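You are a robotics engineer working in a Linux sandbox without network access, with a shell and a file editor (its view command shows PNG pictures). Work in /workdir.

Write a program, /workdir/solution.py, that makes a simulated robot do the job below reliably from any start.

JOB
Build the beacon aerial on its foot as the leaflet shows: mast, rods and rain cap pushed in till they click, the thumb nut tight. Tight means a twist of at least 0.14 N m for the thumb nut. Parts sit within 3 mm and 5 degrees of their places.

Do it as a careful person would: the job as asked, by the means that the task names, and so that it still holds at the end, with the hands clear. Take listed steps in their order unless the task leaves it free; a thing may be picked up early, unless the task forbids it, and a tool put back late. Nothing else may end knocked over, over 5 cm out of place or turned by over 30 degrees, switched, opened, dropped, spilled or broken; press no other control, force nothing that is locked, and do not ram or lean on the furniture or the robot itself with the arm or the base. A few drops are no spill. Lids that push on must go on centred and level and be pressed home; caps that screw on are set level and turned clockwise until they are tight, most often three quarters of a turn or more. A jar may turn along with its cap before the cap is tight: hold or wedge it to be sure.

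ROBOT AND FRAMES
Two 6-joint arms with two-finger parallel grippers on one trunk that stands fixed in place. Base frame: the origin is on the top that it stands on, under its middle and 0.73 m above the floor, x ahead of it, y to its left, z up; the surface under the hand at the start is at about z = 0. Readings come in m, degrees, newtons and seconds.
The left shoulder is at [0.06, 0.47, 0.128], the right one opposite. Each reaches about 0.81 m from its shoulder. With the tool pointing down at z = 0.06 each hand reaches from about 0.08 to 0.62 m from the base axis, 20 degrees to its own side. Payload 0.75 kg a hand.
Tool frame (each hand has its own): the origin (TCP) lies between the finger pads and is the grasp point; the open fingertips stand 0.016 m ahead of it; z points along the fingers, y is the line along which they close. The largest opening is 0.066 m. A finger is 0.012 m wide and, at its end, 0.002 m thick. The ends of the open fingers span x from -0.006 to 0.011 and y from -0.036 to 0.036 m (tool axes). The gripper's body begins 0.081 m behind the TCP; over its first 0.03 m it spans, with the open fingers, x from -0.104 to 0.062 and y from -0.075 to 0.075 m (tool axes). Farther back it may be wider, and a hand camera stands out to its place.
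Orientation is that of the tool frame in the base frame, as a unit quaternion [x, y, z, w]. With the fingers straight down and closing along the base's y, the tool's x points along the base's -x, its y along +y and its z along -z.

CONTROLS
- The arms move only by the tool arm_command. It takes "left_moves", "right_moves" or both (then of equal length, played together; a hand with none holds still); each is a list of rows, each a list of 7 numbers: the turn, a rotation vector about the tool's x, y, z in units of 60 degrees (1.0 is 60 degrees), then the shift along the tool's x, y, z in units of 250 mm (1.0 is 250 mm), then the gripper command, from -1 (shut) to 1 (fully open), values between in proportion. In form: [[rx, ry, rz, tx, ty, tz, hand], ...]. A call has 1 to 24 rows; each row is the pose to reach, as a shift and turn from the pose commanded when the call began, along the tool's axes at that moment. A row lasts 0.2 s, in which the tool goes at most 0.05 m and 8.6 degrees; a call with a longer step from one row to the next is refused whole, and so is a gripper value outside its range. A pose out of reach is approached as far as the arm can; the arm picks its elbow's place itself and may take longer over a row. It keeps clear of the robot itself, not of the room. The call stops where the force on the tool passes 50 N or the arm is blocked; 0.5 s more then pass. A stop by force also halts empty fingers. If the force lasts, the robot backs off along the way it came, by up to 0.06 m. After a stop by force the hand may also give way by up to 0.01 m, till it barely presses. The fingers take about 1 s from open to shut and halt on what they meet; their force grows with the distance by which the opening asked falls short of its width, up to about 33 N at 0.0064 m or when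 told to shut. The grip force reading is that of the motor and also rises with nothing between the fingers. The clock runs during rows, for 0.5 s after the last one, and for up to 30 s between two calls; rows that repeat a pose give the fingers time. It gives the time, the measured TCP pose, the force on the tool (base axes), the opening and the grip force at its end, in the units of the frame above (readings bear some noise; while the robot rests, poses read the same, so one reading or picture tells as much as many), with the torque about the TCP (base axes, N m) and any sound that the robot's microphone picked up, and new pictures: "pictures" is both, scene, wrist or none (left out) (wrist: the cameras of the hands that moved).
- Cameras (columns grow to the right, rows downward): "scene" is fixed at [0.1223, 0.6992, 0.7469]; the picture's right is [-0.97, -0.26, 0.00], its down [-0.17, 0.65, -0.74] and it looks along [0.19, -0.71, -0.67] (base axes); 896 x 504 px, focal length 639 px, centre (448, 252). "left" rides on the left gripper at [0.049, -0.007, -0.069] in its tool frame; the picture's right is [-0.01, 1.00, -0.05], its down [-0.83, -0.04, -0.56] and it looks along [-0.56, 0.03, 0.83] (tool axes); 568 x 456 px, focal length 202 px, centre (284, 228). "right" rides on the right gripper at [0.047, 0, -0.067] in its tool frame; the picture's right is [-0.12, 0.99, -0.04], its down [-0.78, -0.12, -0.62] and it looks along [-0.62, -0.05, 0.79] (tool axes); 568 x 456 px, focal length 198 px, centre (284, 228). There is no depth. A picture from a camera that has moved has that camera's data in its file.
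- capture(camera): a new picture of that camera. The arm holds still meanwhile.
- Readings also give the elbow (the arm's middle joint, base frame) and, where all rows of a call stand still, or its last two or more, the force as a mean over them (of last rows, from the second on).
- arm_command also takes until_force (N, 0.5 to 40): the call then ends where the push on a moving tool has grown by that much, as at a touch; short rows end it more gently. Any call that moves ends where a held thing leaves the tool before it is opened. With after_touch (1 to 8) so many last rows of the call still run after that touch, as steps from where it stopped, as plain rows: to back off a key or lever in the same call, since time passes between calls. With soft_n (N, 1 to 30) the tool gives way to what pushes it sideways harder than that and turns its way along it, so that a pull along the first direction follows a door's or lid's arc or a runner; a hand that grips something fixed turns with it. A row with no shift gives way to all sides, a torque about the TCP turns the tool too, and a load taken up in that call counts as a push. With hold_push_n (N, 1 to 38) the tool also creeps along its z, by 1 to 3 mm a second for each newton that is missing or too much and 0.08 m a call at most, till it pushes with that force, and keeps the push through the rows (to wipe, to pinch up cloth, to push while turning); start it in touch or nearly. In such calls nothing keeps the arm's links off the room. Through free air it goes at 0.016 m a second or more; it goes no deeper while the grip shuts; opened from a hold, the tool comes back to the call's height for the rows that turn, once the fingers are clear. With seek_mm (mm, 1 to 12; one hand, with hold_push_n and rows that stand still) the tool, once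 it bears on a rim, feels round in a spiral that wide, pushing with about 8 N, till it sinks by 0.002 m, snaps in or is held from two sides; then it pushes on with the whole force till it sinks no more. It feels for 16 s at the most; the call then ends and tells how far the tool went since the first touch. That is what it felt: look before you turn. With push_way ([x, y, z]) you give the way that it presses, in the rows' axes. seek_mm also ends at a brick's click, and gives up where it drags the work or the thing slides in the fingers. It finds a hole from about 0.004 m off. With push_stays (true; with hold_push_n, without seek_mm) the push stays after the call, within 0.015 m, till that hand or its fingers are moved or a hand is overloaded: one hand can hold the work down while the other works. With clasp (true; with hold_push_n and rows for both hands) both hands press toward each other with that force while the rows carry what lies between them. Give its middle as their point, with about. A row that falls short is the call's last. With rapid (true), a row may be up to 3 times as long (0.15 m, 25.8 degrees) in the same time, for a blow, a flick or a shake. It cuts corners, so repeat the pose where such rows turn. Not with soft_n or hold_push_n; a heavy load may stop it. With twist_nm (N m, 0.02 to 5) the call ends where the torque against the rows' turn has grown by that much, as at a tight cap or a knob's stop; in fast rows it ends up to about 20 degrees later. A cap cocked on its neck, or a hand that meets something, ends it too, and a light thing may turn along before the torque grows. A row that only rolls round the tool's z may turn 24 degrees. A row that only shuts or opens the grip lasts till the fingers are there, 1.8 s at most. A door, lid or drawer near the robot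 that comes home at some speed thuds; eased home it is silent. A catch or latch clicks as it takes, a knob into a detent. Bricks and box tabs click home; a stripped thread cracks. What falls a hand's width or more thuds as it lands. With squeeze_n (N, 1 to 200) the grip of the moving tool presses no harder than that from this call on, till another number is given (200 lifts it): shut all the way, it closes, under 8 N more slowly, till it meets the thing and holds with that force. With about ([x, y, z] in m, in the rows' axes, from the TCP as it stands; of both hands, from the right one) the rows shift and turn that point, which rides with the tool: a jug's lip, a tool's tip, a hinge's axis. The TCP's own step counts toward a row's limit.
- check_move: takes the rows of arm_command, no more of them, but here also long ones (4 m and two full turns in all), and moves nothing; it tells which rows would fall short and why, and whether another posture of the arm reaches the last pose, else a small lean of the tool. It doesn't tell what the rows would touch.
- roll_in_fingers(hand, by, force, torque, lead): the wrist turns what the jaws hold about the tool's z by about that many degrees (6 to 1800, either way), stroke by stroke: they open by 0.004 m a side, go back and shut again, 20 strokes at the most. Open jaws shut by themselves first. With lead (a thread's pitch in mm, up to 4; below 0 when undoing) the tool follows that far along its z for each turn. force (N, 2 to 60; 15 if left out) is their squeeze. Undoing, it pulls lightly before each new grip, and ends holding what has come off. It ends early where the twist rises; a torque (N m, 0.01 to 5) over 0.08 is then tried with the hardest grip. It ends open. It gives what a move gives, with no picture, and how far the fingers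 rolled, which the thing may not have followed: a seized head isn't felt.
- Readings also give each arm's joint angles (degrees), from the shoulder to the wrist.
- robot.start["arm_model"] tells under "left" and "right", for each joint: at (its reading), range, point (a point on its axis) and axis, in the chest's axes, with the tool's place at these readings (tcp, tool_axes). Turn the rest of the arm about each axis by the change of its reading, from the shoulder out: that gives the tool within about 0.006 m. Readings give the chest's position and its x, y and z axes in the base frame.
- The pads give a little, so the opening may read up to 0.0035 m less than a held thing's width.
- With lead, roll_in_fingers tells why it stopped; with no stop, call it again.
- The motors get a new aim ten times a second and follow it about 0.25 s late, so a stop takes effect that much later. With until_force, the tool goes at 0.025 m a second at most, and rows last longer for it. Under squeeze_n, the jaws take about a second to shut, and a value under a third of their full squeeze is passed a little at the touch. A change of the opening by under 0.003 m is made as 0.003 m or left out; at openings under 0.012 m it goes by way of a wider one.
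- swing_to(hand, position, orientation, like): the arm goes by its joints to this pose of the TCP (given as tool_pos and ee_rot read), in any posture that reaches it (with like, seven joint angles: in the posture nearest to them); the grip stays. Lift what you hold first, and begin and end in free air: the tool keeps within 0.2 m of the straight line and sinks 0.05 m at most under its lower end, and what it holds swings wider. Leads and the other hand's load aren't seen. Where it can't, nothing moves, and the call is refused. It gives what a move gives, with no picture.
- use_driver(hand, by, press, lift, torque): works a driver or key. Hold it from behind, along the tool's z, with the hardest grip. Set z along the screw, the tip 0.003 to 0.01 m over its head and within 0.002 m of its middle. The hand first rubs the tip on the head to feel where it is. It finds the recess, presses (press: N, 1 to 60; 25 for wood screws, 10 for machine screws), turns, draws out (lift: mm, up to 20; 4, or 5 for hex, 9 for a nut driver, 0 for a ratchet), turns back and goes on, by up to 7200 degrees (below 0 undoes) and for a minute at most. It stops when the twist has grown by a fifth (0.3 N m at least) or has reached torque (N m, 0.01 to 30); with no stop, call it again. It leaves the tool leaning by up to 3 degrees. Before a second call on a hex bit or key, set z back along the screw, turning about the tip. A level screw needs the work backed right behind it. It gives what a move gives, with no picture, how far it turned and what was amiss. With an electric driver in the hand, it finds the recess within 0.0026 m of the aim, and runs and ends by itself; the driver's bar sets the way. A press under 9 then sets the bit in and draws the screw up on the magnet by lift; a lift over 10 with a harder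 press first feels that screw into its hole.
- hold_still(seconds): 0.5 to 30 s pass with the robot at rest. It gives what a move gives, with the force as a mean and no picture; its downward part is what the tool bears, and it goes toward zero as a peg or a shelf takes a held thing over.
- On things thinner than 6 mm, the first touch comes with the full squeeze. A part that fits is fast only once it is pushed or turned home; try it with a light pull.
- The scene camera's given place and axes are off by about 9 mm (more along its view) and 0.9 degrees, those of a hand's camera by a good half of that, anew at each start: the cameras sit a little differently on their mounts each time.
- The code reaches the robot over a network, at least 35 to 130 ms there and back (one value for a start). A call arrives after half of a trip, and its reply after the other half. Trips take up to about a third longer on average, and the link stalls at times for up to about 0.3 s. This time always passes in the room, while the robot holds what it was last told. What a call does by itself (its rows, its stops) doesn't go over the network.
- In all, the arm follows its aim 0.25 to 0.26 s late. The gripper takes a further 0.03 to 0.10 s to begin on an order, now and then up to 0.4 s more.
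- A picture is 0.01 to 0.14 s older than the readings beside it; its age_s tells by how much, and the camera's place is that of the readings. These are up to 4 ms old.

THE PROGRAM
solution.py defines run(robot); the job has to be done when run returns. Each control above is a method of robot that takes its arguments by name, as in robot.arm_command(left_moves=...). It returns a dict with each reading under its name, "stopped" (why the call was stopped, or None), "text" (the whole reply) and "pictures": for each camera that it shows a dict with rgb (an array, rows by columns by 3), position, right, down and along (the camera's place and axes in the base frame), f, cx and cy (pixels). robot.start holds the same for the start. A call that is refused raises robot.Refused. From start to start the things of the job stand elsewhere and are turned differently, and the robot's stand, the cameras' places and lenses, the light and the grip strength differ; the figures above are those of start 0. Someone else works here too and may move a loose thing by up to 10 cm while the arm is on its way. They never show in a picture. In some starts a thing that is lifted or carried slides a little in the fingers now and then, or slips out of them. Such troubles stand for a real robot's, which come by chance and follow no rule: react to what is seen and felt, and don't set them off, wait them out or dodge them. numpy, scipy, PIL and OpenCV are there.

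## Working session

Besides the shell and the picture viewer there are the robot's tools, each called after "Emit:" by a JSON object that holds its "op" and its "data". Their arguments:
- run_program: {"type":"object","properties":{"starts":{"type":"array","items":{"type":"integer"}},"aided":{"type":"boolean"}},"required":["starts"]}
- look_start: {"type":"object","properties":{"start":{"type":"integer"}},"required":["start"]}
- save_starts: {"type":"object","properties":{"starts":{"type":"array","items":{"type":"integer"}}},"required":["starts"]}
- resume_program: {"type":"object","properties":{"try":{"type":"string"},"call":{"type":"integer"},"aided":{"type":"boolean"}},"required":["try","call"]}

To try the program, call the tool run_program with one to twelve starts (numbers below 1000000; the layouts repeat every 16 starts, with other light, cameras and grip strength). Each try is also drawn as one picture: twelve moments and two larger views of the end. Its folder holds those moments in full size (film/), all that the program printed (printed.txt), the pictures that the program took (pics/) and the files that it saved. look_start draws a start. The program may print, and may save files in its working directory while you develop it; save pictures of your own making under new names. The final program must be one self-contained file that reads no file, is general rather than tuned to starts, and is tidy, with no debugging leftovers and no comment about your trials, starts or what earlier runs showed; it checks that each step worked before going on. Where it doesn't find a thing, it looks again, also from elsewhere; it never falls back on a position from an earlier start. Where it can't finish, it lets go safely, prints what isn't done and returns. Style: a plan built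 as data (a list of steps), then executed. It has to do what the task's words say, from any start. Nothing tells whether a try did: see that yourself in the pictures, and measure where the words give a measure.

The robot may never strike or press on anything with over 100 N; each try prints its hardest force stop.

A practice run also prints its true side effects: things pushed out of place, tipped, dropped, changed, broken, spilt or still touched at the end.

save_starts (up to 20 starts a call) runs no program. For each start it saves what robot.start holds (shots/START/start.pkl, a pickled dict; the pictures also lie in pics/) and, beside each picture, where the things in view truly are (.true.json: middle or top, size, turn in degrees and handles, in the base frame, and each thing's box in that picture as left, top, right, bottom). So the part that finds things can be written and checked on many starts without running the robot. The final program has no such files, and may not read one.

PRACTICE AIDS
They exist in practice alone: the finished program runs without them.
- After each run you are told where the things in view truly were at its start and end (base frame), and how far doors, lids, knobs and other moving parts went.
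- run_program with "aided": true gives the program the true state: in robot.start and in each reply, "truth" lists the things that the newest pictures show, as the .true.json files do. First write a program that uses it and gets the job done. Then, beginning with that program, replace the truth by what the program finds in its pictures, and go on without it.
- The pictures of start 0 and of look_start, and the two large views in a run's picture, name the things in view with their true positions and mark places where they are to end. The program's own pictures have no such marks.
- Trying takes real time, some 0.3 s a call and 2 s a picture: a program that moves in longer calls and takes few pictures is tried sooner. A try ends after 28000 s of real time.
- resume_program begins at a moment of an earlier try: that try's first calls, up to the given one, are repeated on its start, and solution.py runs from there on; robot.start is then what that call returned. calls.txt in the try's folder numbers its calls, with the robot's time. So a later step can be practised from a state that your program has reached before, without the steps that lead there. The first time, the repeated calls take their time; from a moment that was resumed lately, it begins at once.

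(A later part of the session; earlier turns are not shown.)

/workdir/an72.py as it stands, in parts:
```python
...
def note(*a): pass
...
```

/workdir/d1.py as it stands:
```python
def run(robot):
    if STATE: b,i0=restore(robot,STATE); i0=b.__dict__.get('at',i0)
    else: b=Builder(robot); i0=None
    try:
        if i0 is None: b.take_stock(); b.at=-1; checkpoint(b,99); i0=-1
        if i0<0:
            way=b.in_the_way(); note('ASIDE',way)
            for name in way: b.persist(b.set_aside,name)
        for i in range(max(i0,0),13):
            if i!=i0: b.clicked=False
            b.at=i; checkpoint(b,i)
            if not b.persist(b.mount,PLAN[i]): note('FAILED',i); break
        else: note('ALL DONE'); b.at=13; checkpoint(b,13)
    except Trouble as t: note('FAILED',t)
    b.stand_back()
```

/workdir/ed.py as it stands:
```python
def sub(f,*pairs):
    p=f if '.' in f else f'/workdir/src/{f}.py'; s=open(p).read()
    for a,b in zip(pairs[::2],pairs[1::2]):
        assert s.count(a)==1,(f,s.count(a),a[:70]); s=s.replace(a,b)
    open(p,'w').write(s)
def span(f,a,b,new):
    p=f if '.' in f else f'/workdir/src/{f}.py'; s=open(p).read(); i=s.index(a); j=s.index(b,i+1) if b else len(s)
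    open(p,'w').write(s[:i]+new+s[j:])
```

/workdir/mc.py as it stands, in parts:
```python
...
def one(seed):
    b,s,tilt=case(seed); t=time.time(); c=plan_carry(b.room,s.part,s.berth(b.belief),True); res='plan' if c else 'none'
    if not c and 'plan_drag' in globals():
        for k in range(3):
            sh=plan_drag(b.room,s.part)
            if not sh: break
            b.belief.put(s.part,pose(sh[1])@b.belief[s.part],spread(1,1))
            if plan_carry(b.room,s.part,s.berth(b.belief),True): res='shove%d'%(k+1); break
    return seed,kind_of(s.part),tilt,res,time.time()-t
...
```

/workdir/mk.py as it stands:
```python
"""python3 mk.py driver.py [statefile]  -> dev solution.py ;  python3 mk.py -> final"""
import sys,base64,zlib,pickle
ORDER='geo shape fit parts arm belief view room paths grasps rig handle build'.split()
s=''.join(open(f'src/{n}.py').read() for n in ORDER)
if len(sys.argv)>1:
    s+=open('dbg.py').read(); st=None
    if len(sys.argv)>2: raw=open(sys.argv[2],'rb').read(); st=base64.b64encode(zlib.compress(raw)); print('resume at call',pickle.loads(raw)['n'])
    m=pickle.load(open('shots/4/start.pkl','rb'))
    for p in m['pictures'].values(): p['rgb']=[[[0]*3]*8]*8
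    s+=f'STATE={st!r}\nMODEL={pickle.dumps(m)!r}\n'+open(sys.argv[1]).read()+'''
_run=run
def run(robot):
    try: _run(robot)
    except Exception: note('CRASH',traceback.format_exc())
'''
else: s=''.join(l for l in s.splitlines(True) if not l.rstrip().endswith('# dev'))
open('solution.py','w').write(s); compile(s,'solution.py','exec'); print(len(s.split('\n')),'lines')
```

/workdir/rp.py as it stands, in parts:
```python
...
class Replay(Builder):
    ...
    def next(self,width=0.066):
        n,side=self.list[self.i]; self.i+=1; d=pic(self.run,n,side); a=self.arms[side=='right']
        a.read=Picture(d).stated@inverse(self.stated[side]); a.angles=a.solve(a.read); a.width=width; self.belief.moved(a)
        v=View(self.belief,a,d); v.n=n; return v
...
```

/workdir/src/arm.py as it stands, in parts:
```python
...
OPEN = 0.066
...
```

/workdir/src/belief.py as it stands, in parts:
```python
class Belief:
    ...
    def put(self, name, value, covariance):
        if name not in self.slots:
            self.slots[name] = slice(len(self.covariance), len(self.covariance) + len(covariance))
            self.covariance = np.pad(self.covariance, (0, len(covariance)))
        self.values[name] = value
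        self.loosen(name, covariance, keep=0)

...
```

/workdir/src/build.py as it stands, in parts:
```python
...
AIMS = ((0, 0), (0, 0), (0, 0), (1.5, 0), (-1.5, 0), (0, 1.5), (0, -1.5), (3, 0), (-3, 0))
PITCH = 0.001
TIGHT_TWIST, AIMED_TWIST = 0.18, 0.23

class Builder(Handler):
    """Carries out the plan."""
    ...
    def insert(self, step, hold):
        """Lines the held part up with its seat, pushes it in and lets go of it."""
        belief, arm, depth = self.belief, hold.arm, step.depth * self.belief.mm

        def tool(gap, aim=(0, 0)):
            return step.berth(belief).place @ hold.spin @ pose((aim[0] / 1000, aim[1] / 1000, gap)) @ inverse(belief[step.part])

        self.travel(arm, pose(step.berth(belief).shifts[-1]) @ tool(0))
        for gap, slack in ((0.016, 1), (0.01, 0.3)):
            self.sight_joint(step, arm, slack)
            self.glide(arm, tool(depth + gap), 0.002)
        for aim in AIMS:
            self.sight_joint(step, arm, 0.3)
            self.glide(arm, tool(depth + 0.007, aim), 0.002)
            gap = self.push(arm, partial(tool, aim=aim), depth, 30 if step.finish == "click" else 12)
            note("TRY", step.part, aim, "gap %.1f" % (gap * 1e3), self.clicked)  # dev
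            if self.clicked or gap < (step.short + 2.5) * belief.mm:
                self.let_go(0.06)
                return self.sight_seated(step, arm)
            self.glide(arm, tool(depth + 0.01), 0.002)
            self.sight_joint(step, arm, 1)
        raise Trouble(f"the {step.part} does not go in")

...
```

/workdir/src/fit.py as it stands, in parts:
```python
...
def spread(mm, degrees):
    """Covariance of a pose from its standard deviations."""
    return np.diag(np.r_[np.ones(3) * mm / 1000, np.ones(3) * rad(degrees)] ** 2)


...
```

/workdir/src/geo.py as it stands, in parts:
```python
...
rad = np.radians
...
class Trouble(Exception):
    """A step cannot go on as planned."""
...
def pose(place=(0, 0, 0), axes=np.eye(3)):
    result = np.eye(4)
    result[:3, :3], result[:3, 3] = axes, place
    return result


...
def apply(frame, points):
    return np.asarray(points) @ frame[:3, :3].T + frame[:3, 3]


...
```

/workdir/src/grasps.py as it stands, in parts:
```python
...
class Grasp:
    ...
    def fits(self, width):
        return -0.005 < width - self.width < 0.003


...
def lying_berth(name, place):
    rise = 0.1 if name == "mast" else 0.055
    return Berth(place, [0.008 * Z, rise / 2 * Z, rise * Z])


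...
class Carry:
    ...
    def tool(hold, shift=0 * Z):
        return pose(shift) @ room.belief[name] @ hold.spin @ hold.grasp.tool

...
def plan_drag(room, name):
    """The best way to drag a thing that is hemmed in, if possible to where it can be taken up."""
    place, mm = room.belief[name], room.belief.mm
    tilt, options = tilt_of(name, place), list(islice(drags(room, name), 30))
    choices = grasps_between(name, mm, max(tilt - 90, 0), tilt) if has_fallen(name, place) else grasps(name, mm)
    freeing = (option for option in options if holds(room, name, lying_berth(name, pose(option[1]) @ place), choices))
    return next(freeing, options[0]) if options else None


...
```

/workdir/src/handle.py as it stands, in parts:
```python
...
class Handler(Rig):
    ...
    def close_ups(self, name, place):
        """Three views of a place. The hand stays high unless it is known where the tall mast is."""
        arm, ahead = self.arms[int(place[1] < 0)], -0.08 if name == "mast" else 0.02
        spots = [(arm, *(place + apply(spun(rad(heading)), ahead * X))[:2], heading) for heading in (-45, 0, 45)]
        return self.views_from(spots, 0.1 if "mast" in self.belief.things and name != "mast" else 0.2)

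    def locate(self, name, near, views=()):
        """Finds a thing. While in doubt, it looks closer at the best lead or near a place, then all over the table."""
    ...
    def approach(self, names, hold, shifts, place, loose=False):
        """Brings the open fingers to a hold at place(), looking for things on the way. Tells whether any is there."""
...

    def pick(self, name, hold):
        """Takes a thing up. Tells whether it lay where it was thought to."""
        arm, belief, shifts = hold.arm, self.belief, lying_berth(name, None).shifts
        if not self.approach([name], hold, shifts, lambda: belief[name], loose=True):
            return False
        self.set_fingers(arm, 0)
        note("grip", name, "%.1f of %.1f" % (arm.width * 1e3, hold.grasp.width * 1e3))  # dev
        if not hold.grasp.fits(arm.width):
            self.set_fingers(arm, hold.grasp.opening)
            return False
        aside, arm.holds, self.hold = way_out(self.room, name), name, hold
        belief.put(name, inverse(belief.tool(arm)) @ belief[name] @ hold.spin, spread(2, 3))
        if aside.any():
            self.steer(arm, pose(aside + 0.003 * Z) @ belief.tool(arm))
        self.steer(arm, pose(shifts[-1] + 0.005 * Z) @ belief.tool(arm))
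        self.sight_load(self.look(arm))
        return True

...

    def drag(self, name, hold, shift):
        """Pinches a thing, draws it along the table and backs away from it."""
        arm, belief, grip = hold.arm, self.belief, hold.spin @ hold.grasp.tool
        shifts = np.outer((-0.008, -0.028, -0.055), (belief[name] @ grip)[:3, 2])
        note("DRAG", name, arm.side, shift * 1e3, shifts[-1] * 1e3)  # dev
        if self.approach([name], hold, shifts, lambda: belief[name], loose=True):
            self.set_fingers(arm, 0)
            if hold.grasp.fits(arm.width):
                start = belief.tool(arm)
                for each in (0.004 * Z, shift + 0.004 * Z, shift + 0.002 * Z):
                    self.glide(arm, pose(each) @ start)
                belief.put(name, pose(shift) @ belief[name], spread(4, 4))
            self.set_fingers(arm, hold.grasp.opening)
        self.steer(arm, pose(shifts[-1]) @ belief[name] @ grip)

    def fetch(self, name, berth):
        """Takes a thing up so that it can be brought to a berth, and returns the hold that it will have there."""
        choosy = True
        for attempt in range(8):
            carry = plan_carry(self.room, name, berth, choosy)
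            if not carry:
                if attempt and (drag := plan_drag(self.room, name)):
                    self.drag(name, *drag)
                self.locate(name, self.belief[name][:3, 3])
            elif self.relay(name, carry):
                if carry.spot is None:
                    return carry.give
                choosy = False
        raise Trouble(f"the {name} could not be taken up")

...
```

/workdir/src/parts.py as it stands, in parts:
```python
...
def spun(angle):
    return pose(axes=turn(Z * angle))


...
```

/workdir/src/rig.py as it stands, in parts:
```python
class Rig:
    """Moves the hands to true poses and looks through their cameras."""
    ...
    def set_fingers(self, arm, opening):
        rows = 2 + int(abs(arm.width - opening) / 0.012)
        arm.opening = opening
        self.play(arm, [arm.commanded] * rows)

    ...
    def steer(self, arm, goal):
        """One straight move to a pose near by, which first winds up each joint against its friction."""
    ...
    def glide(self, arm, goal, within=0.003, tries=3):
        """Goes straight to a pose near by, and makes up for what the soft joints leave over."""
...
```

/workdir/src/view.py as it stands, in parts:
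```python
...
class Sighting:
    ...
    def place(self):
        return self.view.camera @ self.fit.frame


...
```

```bash
cd /workdir && python3 - <<'E'
from ed import *
span('handle','    def drag(self','    def fetch','''    def drag_out(self, name):
        """Pinches a thing that is hemmed in, draws it along the table and backs away. Tells whether it did."""
        hold, shift = plan_drag(self.room, name)
        if not hold:
            return False
        arm, belief, grip = hold.arm, self.belief, hold.spin @ hold.grasp.tool
        shifts = np.outer((-0.008, -0.028, -0.055), (belief[name] @ grip)[:3, 2])
        note("DRAG", name, arm.side, shift * 1e3, shifts[-1] * 1e3)  # dev
        gripped = self.grip(name, hold, shifts)
        if gripped:
            start = belief.tool(arm)
            for each in (0.004 * Z, shift + 0.004 * Z, shift + 0.002 * Z):
                self.glide(arm, pose(each) @ start)
            belief.put(name, pose(shift) @ belief[name], spread(3, 3))
            self.set_fingers(arm, hold.grasp.opening)
        self.steer(arm, pose(shifts[-1]) @ belief[name] @ grip)
        return gripped

''')
sub('handle','''                if attempt and (drag := plan_drag(self.room, name)):
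                    self.drag(name, *drag)
                self.locate(name, self.belief[name][:3, 3])
''','''                if not (attempt and self.drag_out(name)):
                    self.locate(name, self.belief[name][:3, 3])
''','''    def pick(self, name, hold):
        """Takes a thing up. Tells whether it lay where it was thought to."""
        arm, belief, shifts = hold.arm, self.belief, lying_berth(name, None).shifts
        if not self.approach([name], hold, shifts, lambda: belief[name], loose=True):
            return False
        self.set_fingers(arm, 0)
        note("grip", name, "%.1f of %.1f" % (arm.width * 1e3, hold.grasp.width * 1e3))  # dev
        if not hold.grasp.fits(arm.width):
            self.set_fingers(arm, hold.grasp.opening)
            return False
''','''    def grip(self, name, hold, shifts):
        """Shuts the fingers on a loose thing. Tells whether it lay where it was thought to."""
        if self.approach([name], hold, shifts, lambda: self.belief[name], loose=True):
            self.set_fingers(hold.arm, 0)
            note("grip", name, "%.1f of %.1f" % (hold.arm.width * 1e3, hold.grasp.width * 1e3))  # dev
            if hold.grasp.fits(hold.arm.width):
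                return True
            self.set_fingers(hold.arm, hold.grasp.opening)
        return False

    def pick(self, name, hold):
        """Takes a thing up. Tells whether it was there."""
        arm, belief, shifts = hold.arm, self.belief, lying_berth(name, None).shifts
        if not self.grip(name, hold, shifts):
            return False
''','''        spots = [(arm, *(place + apply(spun(rad(heading)), ahead * X))[:2], heading) for heading in (-45, 0, 45)]
''','''        place = place - max(place[0] + ahead - 0.43, 0) * X
        spots = [(arm, *(place + apply(spun(rad(heading)), ahead * X))[:2], heading) for heading in (-45, 0, 45)]
''')
sub('grasps','next(freeing, options[0]) if options else None','next(freeing, options[0]) if options else (None, None)',
'"""The best way to drag a thing that is hemmed in, if possible to where it can be taken up."""','"""The hold and the shift with which to drag a thing that is hemmed in, if possible to where it can be taken up."""')
sub('mc.py','if not sh: break','if not sh[0]: break')
E
sed -n '/^\[114 /,/^\[136 /p' runs/041_start242/log.txt | cut -c1-140 | tail -20
```

```text
[117 763s] inch gap 50.8 lat [-1.  -0.2 -0. ] F -0.1
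[118 764s] inch gap 48.1 lat [-1.  -0.5 -0. ] F -0.0
[119 766s] inch gap 43.2 lat [-0.8 -0.9 -0. ] F 0.1
[120 767s] push gap 40.7 lat [-0.7 -1.  -0. ] rot [ 0.1 -0.  -0.5] F -0.0 of 0 [-0.1 -0.4  0. ]
[121 768s] push gap 36.4 lat [-0.4 -0.9 -0. ] rot [ 0.1 -0.  -0.5] F -1.3 of 0 [ 1.7 -4.   1.3]
[122 769s] push gap 35.4 lat [-0.4 -0.7 -0. ] rot [ 0.3 -0.1 -0.5] F -0.7 of 0 [ 1.2 -2.1  0.7]
[123 770s] push gap 31.3 lat [ 0.5 -1.6  0. ] rot [-0.1 -0.3 -0.3] F 0.0 of 3 [ 2. -3.  0.]
[124 771s] push gap 30.3 lat [-0.2 -1.2 -0. ] rot [ 0.1  0.1 -0.4] F 0.4 of 1 [ 0.7 -3.2 -0.4]
[125 772s] push gap 26.7 lat [ 0.6 -2.   0. ] rot [-0.2 -0.1 -0.4] F -1.6 of 4 [ 2.1 -5.4  1.6]
[126 773s] push gap 25.9 lat [ 0.7 -1.4  0. ] rot [ 0.  -0.1 -0.5] F -0.9 of 1 [ 1.1 -3.9  0.9]
[127 774s] push gap 22.2 lat [ 1.1 -2.   0. ] rot [-0.1 -0.3 -0.3] F 0.9 of 4 [ 1.5 -3.8 -0.9]
[128 775s] push gap 22.3 lat [ 0.3 -2.1 -0. ] rot [-0.1 -0.1 -0.5] F -0.1 of 2 [ 1.9 -6.2  0.1]
[129 776s] push gap 20.0 lat [-0.3 -1.  -0. ] rot [ 0.3  0.2 -0.1] F -0.9 of 5 [ 1.2 -4.3  0.9]
[130 777s] push gap 20.0 lat [-0.4 -0.9 -0. ] rot [ 0.3  0.2 -0.2] F 2.3 of 4 [ 1.5 -2.5 -2.3]
[131 778s] push gap 19.5 lat [-0.4 -0.6 -0. ] rot [0.5 0.1 0. ] F 5.5 of 7 [ 0.6 -2.5 -5.5]
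[132 779s] push gap 17.6 lat [-0.3 -0.7 -0. ] rot [0.5 0.1 0. ] F 2.3 of 10 [-1.2  1.1 -2.3]
[133 780s] push gap 17.3 lat [-0.3 -0.7 -0. ] rot [ 0.5  0.1 -0.1] F 1.1 of 9 [-1.6 -0.1 -1.1]
[134 781s] push gap 14.9 lat [-0.4 -0.6 -0. ] rot [0.4 0.  0.2] F 3.0 of 12 [-0.7  0.6 -3. ]
[135 782s] push gap 14.8 lat [-0.4 -0.6 -0. ] rot [0.4 0.  0.2] F 3.3 of 10 [-1.4  1.6 -3.3]
[136 784s] TRY feed hub (0, 0) gap 14.8 False
```

```bash
cd /workdir && python3 - <<'E'
from ed import *
sub('build','depth, 30 if step.finish == "click" else 12)','depth, PUSH_FORCES[step.finish])','PITCH = 0.001\n','PUSH_FORCES = {"click": 30, "rest": 18, "screw": 12}\nPITCH = 0.001\n')
E
ls -t d*.py | head; for f in $(ls -t d[0-9]*.py | sed -n 2,4p); do echo "## $f"; cat $f; done; grep -h "left the tool" runs/0[23]*/log.txt | grep TROUBLE | cut -c1-90 | head -30
```

```text
d9.py
d7.py
d6.py
dbg.py
d5.py
d1.py
d2.py
dev.py
## d7.py
def dump(b,tag,views):
    pickle.dump(dict(views=[(v.arm.__dict__,v.data,v.truth) for v in views]),open('drop_%s.pkl'%tag,'wb'))
_vi3=View.__init__
def _vi4(self,*a): _vi3(self,*a); self.truth=_truth[0]
View.__init__=_vi4
def run(robot):
    b=Builder(robot); b.take_stock(); B,R=b.belief,b.room; b.at=-1; cnt=[400]
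    def check(name):
        views=b.close_ups(name,apply(B[name],GRIP_HEIGHTS[name]*B.mm*Z)); cnt[0]+=1
        dump(b,'%d_%s'%(cnt[0],name.replace(' ','_')),views); checkpoint(b,cnt[0])
        t=[(x['centre'],x['tilt']) for v in views for x in v.truth if name in x['name'] and 'block' not in x['name']][:1]
        note('CHECK',name,'believed',tilt_of(name,B[name]),B[name][:3,3]*1e3,'true',t); return views
    k=int(robot.start['pictures']['left']['rgb'].sum())%2
    for name in ['mast','thumb nut','rain cap','feed hub','reflector hub']:
        try:
            for lo,hi in ((0,90),) if name=='mast' else ((0,52),) if name=='thumb nut' and k else ((0,90),(90,180)):
                takes=holds(R,name,lying_berth(name,B[name]),grasps_between(name,B.mm,lo,hi))
                c=takes and max(islice(relays(R,name,takes,takes,free_spots(R,name,hi,B[name][:3,3],0)),20),key=lambda o:o.merit,default=None)
                if not c: note('CHECK no tip',name,hi,len(takes)); break
                if not b.relay(name,c): note('CHECK lost',name); break
                views=check(name)
            else: b.locate(name,B[name][:3,3])
            for _ in range(4):
                if not has_fallen(name,B[name]): break
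                c=plan_tip(R,name,0)
                if not c: note('CHECK no plan',name); break
                b.relay(name,c)
            check(name)
        except Trouble as t:
            note('TROUBLE',t); b.persist(lambda x:b.free_hands(),0)
## d6.py
def dump(b,tag,views):
    pickle.dump(dict(views=[(v.arm.__dict__,v.data,v.truth) for v in views]),open('drop_%s.pkl'%tag,'wb'))
_vi3=View.__init__
def _vi4(self,*a): _vi3(self,*a); self.truth=_truth[0]
View.__init__=_vi4
def run(robot):
    b=Builder(robot); b.take_stock(); B=b.belief; rng=np.random.default_rng(int(abs(robot.start['left_tool_pos'][0])*1e4)+int(robot.start['pictures']['left']['rgb'].sum())%1000)
    names=['thumb nut','rain cap','feed hub','reflector hub','mast']
    for i,name in enumerate(names):
        try:
            hs=holds(b.room,name,lying_berth(name,B[name]))
            if not b.pick(name,hs[0]): continue
            arm=hs[0].arm; spot=next(free_spots(b.room,name,B[name][:3,3],0.1)); h=rng.uniform(.05,.15); tilt=rng.uniform(10,35)
            b.travel(arm,pose(h*Z+spot[:3,3]-(B.tool(arm)@B[name])[:3,3])@B.tool(arm)@pose(axes=turn(Y*rad(tilt))))
            was=(B.tool(arm)@B[name])[:3,3]; b.let_go(0.01); robot.hold_still(seconds=3)
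            r=robot.capture(camera='scene'); t=[t for t in r['truth'] if name in t['name'] and 'block' not in t['name']]
            note('DROP',name,'h %.0f tilt %.0f'%(h*1e3,tilt),was*1e3,[(x['centre'],x['tilt'],x['yaw']) for x in t])
            at=np.array(t[0]['centre']) if t else was
            B.rest(name,pose(at*[1,1,0]),30); views=[]
            spots=[(arm,*(at+apply(spun(rad(hd)),0.02*X))[:2],hd) for hd in (-45,0,45)]
            views=b.views_from(spots,0.14)+b.views_from(spots,0.09)
            dump(b,name.replace(' ','_'),views); checkpoint(b,300+i)
        except Trouble as t:
            note('TROUBLE',t)
            for a in b.arms: a.holds=None
    dump(b,'survey',b.survey()); b.at=-1; checkpoint(b,99)
## d5.py
def run(robot):
    b=Builder(robot); L,R=b.arms; b.park(L); b.travel(R,pose((.25,-.25,.25),DOWN)); rng=np.random.default_rng(0); out=[]
    for opening,count in((OPEN,1100),(.032,500)):
        b.set_fingers(R,opening); n=0
        while n<count:
            c=R.shoulder*[1,1,0] if rng.random()<.7 else np.zeros(3); a=rad(rng.uniform(-20,115)) if c.any() else rad(rng.uniform(-95,40)); d=np.array([np.cos(a),np.sin(a),0])
            p=c+d*(rng.uniform(.1,.24) if c.any() else rng.uniform(.06,.2))+Z*(rng.uniform(.02,.1) if rng.random()<.6 else rng.uniform(.1,.3))
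            T=pose(p,turn(Z*rng.uniform(0,6.283))@DOWN@turn(Y*rad(rng.uniform(-42,28)))); o=pose(.09*d+.02*Z)@T
            if min(R.ease(R.solve(T)),R.ease(R.solve(o)))<0: continue
            poses=[R.forward(q) for q in np.linspace(R.solve(R.commanded),R.solve(o),5)[1:]]+[T]
            rows=[np.r_[s[3:]/rad(60),s[:3]/.25,2*opening/OPEN-1].tolist() for s in(twist(inverse(R.commanded)@e) for e in poses)]
            try: t=robot.check_move(right_moves=rows)['text']
            except robot.Refused as e: t='REF '+str(e)
            out.append((T,opening,t)); n+=1
    pickle.dump(out,open('chk.pkl','wb'))
[379 602s] TROUBLE the left arm stopped: stopped in row 4 (left hand): the held thing left
[450 700s] TROUBLE the left arm stopped: stopped in row 7 (left hand): the held thing left
[144 297s] TROUBLE the left arm stopped: stopped in row 7 (left hand): the held thing left
[256 476s] TROUBLE the right arm stopped: stopped in row 20 (right hand): the held thing l
[404 735s] TROUBLE the left arm stopped: stopped in row 7 (left hand): the held thing left
[45 122s] TROUBLE the right arm stopped: stopped in row 11 (right hand): the held thing le
[146 283s] TROUBLE the left arm stopped: stopped in row 6 (left hand): the held thing left
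[326 528s] TROUBLE the left arm stopped: stopped in row 5 (left hand): the held thing left
[484 713s] TROUBLE the left arm stopped: stopped in row 7 (left hand): the held thing left
[92 184s] TROUBLE the right arm stopped: stopped in row 6 (right hand): the held thing lef
```

```bash
cd /workdir && cat > d10.py <<'E'
_fo=Rig.follow; _ins=Builder.insert; _arm=[None]; _done=set(); _rng=[None]
def _ins2(self,step,hold):
    if _rng[0] is None: _rng[0]=np.random.default_rng(int(abs(self.belief['foot'][0,3])*1e7))
    if step.part not in _done and _rng[0].random()<(.3 if 'reflector' in step.part else .5 if 'dipole' in step.part else .8): _arm[0]=1
    _done.add(step.part)
    return _ins(self,step,hold)
def _fo2(self,arm,poses,lead,**o):
    if _arm[0] and arm.holds and len(poses)>7:
        _arm[0]=None; k=int(_rng[0].integers(2,min(len(poses)-4,10))); _fo(self,arm,poses[:k],lead)
        arm.opening=min(arm.width+.015,OPEN); _fo(self,arm,poses[k:k+2],lead); arm.opening=0
        note('DRAGTEST slip',arm.holds,k,len(poses),arm.read[:3,3]*1e3); raise Trouble('made slip')
    return _fo(self,arm,poses,lead,**o)
Rig.follow=_fo2; Builder.insert=_ins2
E
cat d1.py >> d10.py; python3 mk.py d10.py
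```

```text
2075 lines
```

Emit:
{"op": "run_program", "data": {"starts": [259,70,71,72,73,74], "aided": true}}

```text
start 259: the program ran to its end; ended at 2144 s after 1327 calls; force stops 0; side effects: none; picture: runs/042_start259/film.png
truly, at the start (base frame, m): reflector hub middle [0.22, 0.291, 0.005], turned -147.0 degrees; feed hub middle [0.412, -0.011, 0.008], turned -42.0 degrees; aerial mast middle [0.334, -0.141, 0.069], turned 129.0 degrees; reflector rod middle [0.363, 0.378, 0.016], turned -93.0 degrees; reflector rod middle [0.361, 0.34, 0.016], turned -93.0 degrees; reflector rod middle [0.359, 0.303, 0.016], turned -93.0 degrees; reflector rod middle [0.357, 0.266, 0.016], turned -93.0 degrees; dipole rod middle [0.263, -0.261, 0.01], turned -126.0 degrees; dipole rod middle [0.24, -0.291, 0.01], turned -126.0 degrees; dipole rod middle [0.219, -0.322, 0.011], turned -126.0 degrees; dipole rod middle [0.196, -0.352, 0.011], turned -126.0 degrees; thumb nut middle [0.162, 0.139, 0.001], turned -139.0 degrees; rain cap middle [0.278, 0.116, 0.008], turned 150.0 degrees; dipole rod rack middle [0.297, -0.34, 0.005], turned -129.0 degrees; reflector rod rack middle [0.371, 0.321, 0.005], turned -93.0 degrees; mast block middle [0.334, -0.141, 0.003], turned -132.0 degrees
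truly, at the end (base frame, m): reflector hub middle [0.297, 0.019, 0.043], turned 38.0 degrees; feed hub middle [0.297, 0.019, 0.164], turned -49.0 degrees; aerial mast middle [0.297, 0.019, 0.123], turned 41.0 degrees; reflector rod middle [0.238, 0.094, 0.043], turned 38.0 degrees; reflector rod middle [0.372, 0.078, 0.043], turned -52.0 degrees; reflector rod middle [0.222, -0.04, 0.043], turned 128.0 degrees; reflector rod middle [0.356, -0.056, 0.043], turned -142.0 degrees; dipole rod middle [0.362, 0.076, 0.161], turned -49.0 degrees; dipole rod middle [0.241, 0.084, 0.161], turned 41.0 degrees; dipole rod middle [0.354, -0.046, 0.161], turned -139.0 degrees; dipole rod middle [0.232, -0.037, 0.161], turned 131.0 degrees; rain cap middle [0.297, 0.019, 0.188], turned 168.0 degrees; dipole rod rack middle [0.297, -0.341, 0.005], turned -129.0 degrees; reflector rod rack middle [0.371, 0.322, 0.005], turned -93.0 degrees
Trouble: made slip.
Trouble: the mast is nowhere to be seen.
Trouble: made slip.
Trouble: made slip.
Trouble: made slip.
Trouble: made slip.
Trouble: made slip.
Trouble: made slip.

start 70: the program ran to its end; ended at 1996 s after 1162 calls; force stops 0; side effects: none; picture: runs/042_start70/film.png
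truly, at the start (base frame, m): reflector hub middle [0.36, -0.137, 0.005], turned -26.0 degrees; feed hub middle [0.339, -0.323, 0.008], turned 107.0 degrees; aerial mast middle [0.291, -0.248, 0.07], turned 99.0 degrees; reflector rod middle [0.289, 0.258, 0.015], turned -117.0 degrees; reflector rod middle [0.272, 0.224, 0.015], turned -117.0 degrees; reflector rod middle [0.255, 0.189, 0.015], turned -117.0 degrees; reflector rod middle [0.237, 0.155, 0.015], turned -117.0 degrees; dipole rod middle [0.143, -0.225, 0.015], turned -69.0 degrees; dipole rod middle [0.156, -0.261, 0.015], turned -69.0 degrees; dipole rod middle [0.17, -0.297, 0.015], turned -69.0 degrees; dipole rod middle [0.183, -0.333, 0.015], turned -69.0 degrees; thumb nut middle [0.18, -0.047, 0.0], turned 126.0 degrees; rain cap middle [0.228, 0.036, 0.007], turned 164.0 degrees; reflector rod rack middle [0.273, 0.201, 0.004], turned -117.0 degrees; mast block middle [0.291, -0.248, 0.003], turned -90.0 degrees; leaflet middle [0.588, -0.093, 0.125], turned -107.0 degrees
truly, at the end (base frame, m): reflector hub middle [0.294, -0.033, 0.043], turned 135.0 degrees; feed hub middle [0.294, -0.033, 0.169], turned 44.0 degrees; aerial mast middle [0.294, -0.033, 0.127], turned 133.0 degrees; reflector rod middle [0.224, 0.036, 0.043], turned 46.0 degrees; reflector rod middle [0.363, 0.037, 0.043], turned -44.0 degrees; reflector rod middle [0.225, -0.103, 0.043], turned 135.0 degrees; reflector rod middle [0.364, -0.102, 0.043], turned -134.0 degrees; dipole rod middle [0.357, 0.028, 0.166], turned -46.0 degrees; dipole rod middle [0.232, 0.03, 0.166], turned -136.0 degrees; dipole rod middle [0.355, -0.097, 0.166], turned -136.0 degrees; dipole rod middle [0.23, -0.095, 0.166], turned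 134.0 degrees; rain cap middle [0.294, -0.033, 0.193], turned 88.0 degrees; mast block middle [0.287, -0.25, 0.003], turned -87.0 degrees; reflector rod rack middle [0.273, 0.201, 0.004], turned -116.0 degrees
Trouble: made slip.
Trouble: made slip.
Trouble: the fingers missed the thumb nut.
Trouble: the fingers missed the thumb nut.
Trouble: the fingers missed the thumb nut.
Trouble: made slip.
Trouble: made slip.
Trouble: the dipole rod 4 is not in the fingers as it was taken.
Trouble: made slip.

start 71: the program ran to its end; ended at 2043 s after 1235 calls; force stops 0; side effects: none; picture: runs/042_start71/film.png
truly, at the start (base frame, m): reflector hub middle [0.439, 0.253, 0.012], turned 141.0 degrees; feed hub middle [0.433, -0.111, 0.015], turned 162.0 degrees; aerial mast middle [0.44, -0.27, 0.076], turned 124.0 degrees; reflector rod middle [0.228, 0.281, 0.022], turned -50.0 degrees; reflector rod middle [0.252, 0.252, 0.022], turned -50.0 degrees; reflector rod middle [0.276, 0.223, 0.022], turned -50.0 degrees; reflector rod middle [0.3, 0.194, 0.022], turned -50.0 degrees; dipole rod middle [0.227, -0.266, 0.022], turned -47.0 degrees; dipole rod middle [0.253, -0.294, 0.022], turned -47.0 degrees; dipole rod middle [0.279, -0.321, 0.022], turned -47.0 degrees; dipole rod middle [0.305, -0.348, 0.022], turned -47.0 degrees; thumb nut middle [0.46, 0.028, 0.007], turned 19.0 degrees; rain cap middle [0.249, 0.026, 0.014], turned 18.0 degrees; reflector rod rack middle [0.272, 0.245, 0.012], turned -50.0 degrees; mast block middle [0.44, -0.27, 0.01], turned -56.0 degrees; dipole rod rack middle [0.281, -0.294, 0.012], turned -47.0 degrees
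truly, at the end (base frame, m): reflector hub middle [0.35, -0.009, 0.05], turned 50.0 degrees; feed hub middle [0.35, -0.009, 0.171], turned 50.0 degrees; aerial mast middle [0.35, -0.009, 0.13], turned 140.0 degrees; reflector rod middle [0.276, 0.052, 0.05], turned -130.0 degrees; reflector rod middle [0.411, 0.064, 0.05], turned -40.0 degrees; reflector rod middle [0.288, -0.083, 0.05], turned 140.0 degrees; reflector rod middle [0.423, -0.07, 0.05], turned -130.0 degrees; dipole rod middle [0.406, 0.057, 0.168], turned -40.0 degrees; dipole rod middle [0.284, 0.047, 0.168], turned 45.0 degrees; rain cap middle [0.35, -0.009, 0.195], turned 6.0 degrees; dipole rod rack middle [0.275, -0.296, 0.012], turned -46.0 degrees; reflector rod rack middle [0.269, 0.248, 0.012], turned -50.0 degrees; mast block middle [0.44, -0.27, 0.01], turned -56.0 degrees
Trouble: made slip.
Trouble: made slip.
Trouble: made slip.
Trouble: made slip.
Trouble: made slip.
Trouble: made slip.

start 72: the program ran to its end; ended at 1766 s after 1065 calls; force stops 0; side effects: none; picture: runs/042_start72/film.png
truly, at the start (base frame, m): reflector hub middle [0.191, -0.344, 0.003], turned 147.0 degrees; feed hub middle [0.164, 0.08, 0.006], turned 32.0 degrees; aerial mast middle [0.342, -0.247, 0.068], turned 171.0 degrees; reflector rod middle [0.32, 0.163, 0.014], turned -93.0 degrees; reflector rod middle [0.318, 0.125, 0.014], turned -93.0 degrees; reflector rod middle [0.316, 0.087, 0.014], turned -93.0 degrees; reflector rod middle [0.314, 0.049, 0.014], turned -93.0 degrees; dipole rod middle [0.239, -0.405, 0.014], turned -91.0 degrees; dipole rod middle [0.238, -0.443, 0.014], turned -91.0 degrees; dipole rod middle [0.237, -0.482, 0.014], turned -91.0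 degrees; dipole rod middle [0.237, -0.52, 0.014], turned -91.0 degrees; thumb nut middle [0.04, -0.159, -0.002], turned 121.0 degrees; rain cap middle [0.421, -0.003, 0.006], turned 34.0 degrees; mast block middle [0.342, -0.247, 0.001], turned -107.0 degrees; dipole rod rack middle [0.27, -0.479, 0.003], turned -88.0 degrees; leaflet middle [0.613, -0.131, 0.123], turned -86.0 degrees
truly, at the end (base frame, m): reflector hub middle [0.237, -0.119, 0.042], turned 134.0 degrees; feed hub middle [0.237, -0.119, 0.166], turned -47.0 degrees; aerial mast middle [0.237, -0.119, 0.124], turned -137.0 degrees; reflector rod middle [0.17, -0.048, 0.042], turned 44.0 degrees; reflector rod middle [0.308, -0.051, 0.042], turned -46.0 degrees; reflector rod middle [0.167, -0.186, 0.042], turned 134.0 degrees; reflector rod middle [0.305, -0.189, 0.042], turned -136.0 degrees; dipole rod middle [0.302, -0.059, 0.163], turned -47.0 degrees; dipole rod middle [0.177, -0.054, 0.163], turned 43.0 degrees; dipole rod middle [0.297, -0.183, 0.163], turned -137.0 degrees; dipole rod middle [0.172, -0.178, 0.163], turned 133.0 degrees; rain cap middle [0.237, -0.119, 0.19], turned -16.0 degrees; dipole rod rack middle [0.27, -0.479, 0.003], turned -88.0 degrees; mast block middle [0.342, -0.249, 0.001], turned -105.0 degrees
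Trouble: made slip.
Trouble: made slip.
Trouble: made slip.
Trouble: made slip.
Trouble: made slip.

start 73: the program ran to its end; ended at 1560 s after 783 calls; force stops 0; side effects: ba high rod0 is still touched; picture: runs/042_start73/film.png
truly, at the start (base frame, m): reflector hub middle [0.553, -0.141, 0.012], turned -30.0 degrees; feed hub middle [0.231, -0.1, 0.015], turned 35.0 degrees; aerial mast middle [0.485, -0.315, 0.076], turned -123.0 degrees; reflector rod middle [0.262, 0.182, 0.022], turned -54.0 degrees; reflector rod middle [0.284, 0.152, 0.022], turned -54.0 degrees; reflector rod middle [0.307, 0.121, 0.022], turned -54.0 degrees; reflector rod middle [0.329, 0.09, 0.022], turned -54.0 degrees; dipole rod middle [0.258, -0.309, 0.005], turned -91.0 degrees; dipole rod middle [0.257, -0.351, 0.022], turned -90.0 degrees; dipole rod middle [0.257, -0.389, 0.022], turned -90.0 degrees; dipole rod middle [0.257, -0.427, 0.022], turned -90.0 degrees; thumb nut middle [0.408, -0.035, 0.007], turned 143.0 degrees; rain cap middle [0.5, -0.037, 0.014], turned 24.0 degrees; reflector rod rack middle [0.304, 0.143, 0.011], turned -54.0 degrees; dipole rod rack middle [0.285, -0.394, 0.011], turned -93.0 degrees; mast block middle [0.485, -0.315, 0.01], turned -42.0 degrees
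truly, at the end (base frame, m): reflector hub middle [0.369, -0.126, 0.05], turned 46.0 degrees; feed hub middle [0.369, -0.126, 0.172], turned -135.0 degrees; aerial mast middle [0.369, -0.126, 0.131], turned -136.0 degrees; reflector rod middle [0.3, -0.059, 0.05], turned 46.0 degrees; reflector rod middle [0.436, -0.056, 0.05], turned -44.0 degrees; reflector rod middle [0.303, -0.196, 0.05], turned 136.0 degrees; reflector rod middle [0.439, -0.193, 0.05], turned -134.0 degrees; dipole rod middle [0.248, -0.523, 0.204], turned 73.0 degrees; dipole rod middle [0.257, -0.352, 0.022], turned -91.0 degrees; dipole rod middle [0.257, -0.39, 0.022], turned -91.0 degrees; dipole rod middle [0.257, -0.428, 0.022], turned -91.0 degrees; thumb nut middle [0.369, -0.126, 0.189], turned 69.0 degrees; rain cap middle [0.123, 0.099, 0.014], turned 114.0 degrees; dipole rod rack middle [0.285, -0.395, 0.011], turned -93.0 degrees; mast block middle [0.484, -0.316, 0.01], turned -40.0 degrees; reflector rod rack middle [0.3, 0.148, 0.011], turned -54.0 degrees
Trouble: made slip.
Trouble: made slip.
Trouble: made slip.
Trouble: made slip.
Trouble: the right arm stopped: it could not reach.
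Trouble: there is no room to put the dipole rod 1 down.
Trouble: there is no room to put the dipole rod 1 down.
Trouble: there is no room to put the dipole rod 1 down.
Trouble: there is no room to put the dipole rod 1 down.
Trouble: there is no room to put the dipole rod 1 down.
Trouble: there is no room to put the dipole rod 1 down.
Trouble: there is no room to put the dipole rod 1 down.
Trouble: there is no room to put the dipole rod 1 down.
Trouble: there is no room to put the dipole rod 1 down.
Trouble: there is no room to put the dipole rod 1 down.

start 74: the program ran to its end; ended at 1030 s after 565 calls; force stops 0; side effects: none; picture: runs/042_start74/film.png
truly, at the start (base frame, m): reflector hub middle [0.381, -0.5, 0.005], turned -111.0 degrees; feed hub middle [0.293, 0.189, 0.007], turned 101.0 degrees; aerial mast middle [0.379, -0.237, 0.07], turned 85.0 degrees; reflector rod middle [0.433, 0.09, 0.015], turned -124.0 degrees; reflector rod middle [0.412, 0.058, 0.015], turned -124.0 degrees; reflector rod middle [0.39, 0.025, 0.015], turned -124.0 degrees; reflector rod middle [0.369, -0.007, 0.015], turned -124.0 degrees; dipole rod middle [0.243, -0.224, 0.015], turned -88.0 degrees; dipole rod middle [0.245, -0.263, 0.015], turned -88.0 degrees; dipole rod middle [0.246, -0.302, 0.015], turned -88.0 degrees; dipole rod middle [0.248, -0.34, 0.015], turned -88.0 degrees; thumb nut middle [0.493, -0.165, 0.0], turned 165.0 degrees; rain cap middle [0.221, -0.154, 0.007], turned 132.0 degrees; mast block middle [0.379, -0.237, 0.003], turned -102.0 degrees; dipole rod rack middle [0.266, -0.281, 0.004], turned -88.0 degrees; leaflet middle [0.674, -0.123, 0.124], turned -96.0 degrees
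truly, at the end (base frame, m): reflector hub middle [0.321, -0.125, 0.043], turned 134.0 degrees; feed hub middle [0.293, 0.189, 0.007], turned 101.0 degrees; aerial mast middle [0.41, -0.064, 0.046], turned 134.0 degrees; reflector rod middle [0.252, -0.055, 0.043], turned -136.0 degrees; reflector rod middle [0.392, -0.056, 0.043], turned -46.0 degrees; reflector rod middle [0.25, -0.195, 0.043], turned 134.0 degrees; reflector rod middle [0.391, -0.196, 0.043], turned -136.0 degrees; dipole rod middle [0.117, -0.2, -0.003], turned -60.0 degrees; dipole rod middle [0.442, -0.401, -0.003], turned -60.0 degrees; dipole rod middle [0.246, -0.304, 0.015], turned -88.0 degrees; dipole rod middle [0.247, -0.343, 0.015], turned -88.0 degrees; thumb nut middle [0.493, -0.165, 0.0], turned 165.0 degrees; rain cap middle [0.221, -0.154, 0.007], turned 132.0 degrees; dipole rod rack middle [0.266, -0.284, 0.004], turned -88.0 degrees; mast block middle [0.377, -0.238, 0.003], turned -100.0 degrees
Trouble: made slip.
Trouble: made slip.
Trouble: made slip.
Trouble: the mast is nowhere to be seen.
Trouble: the mast is nowhere to be seen.
Trouble: the mast is nowhere to be seen.
Trouble: the mast is nowhere to be seen.
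Trouble: the mast is nowhere to be seen.
```

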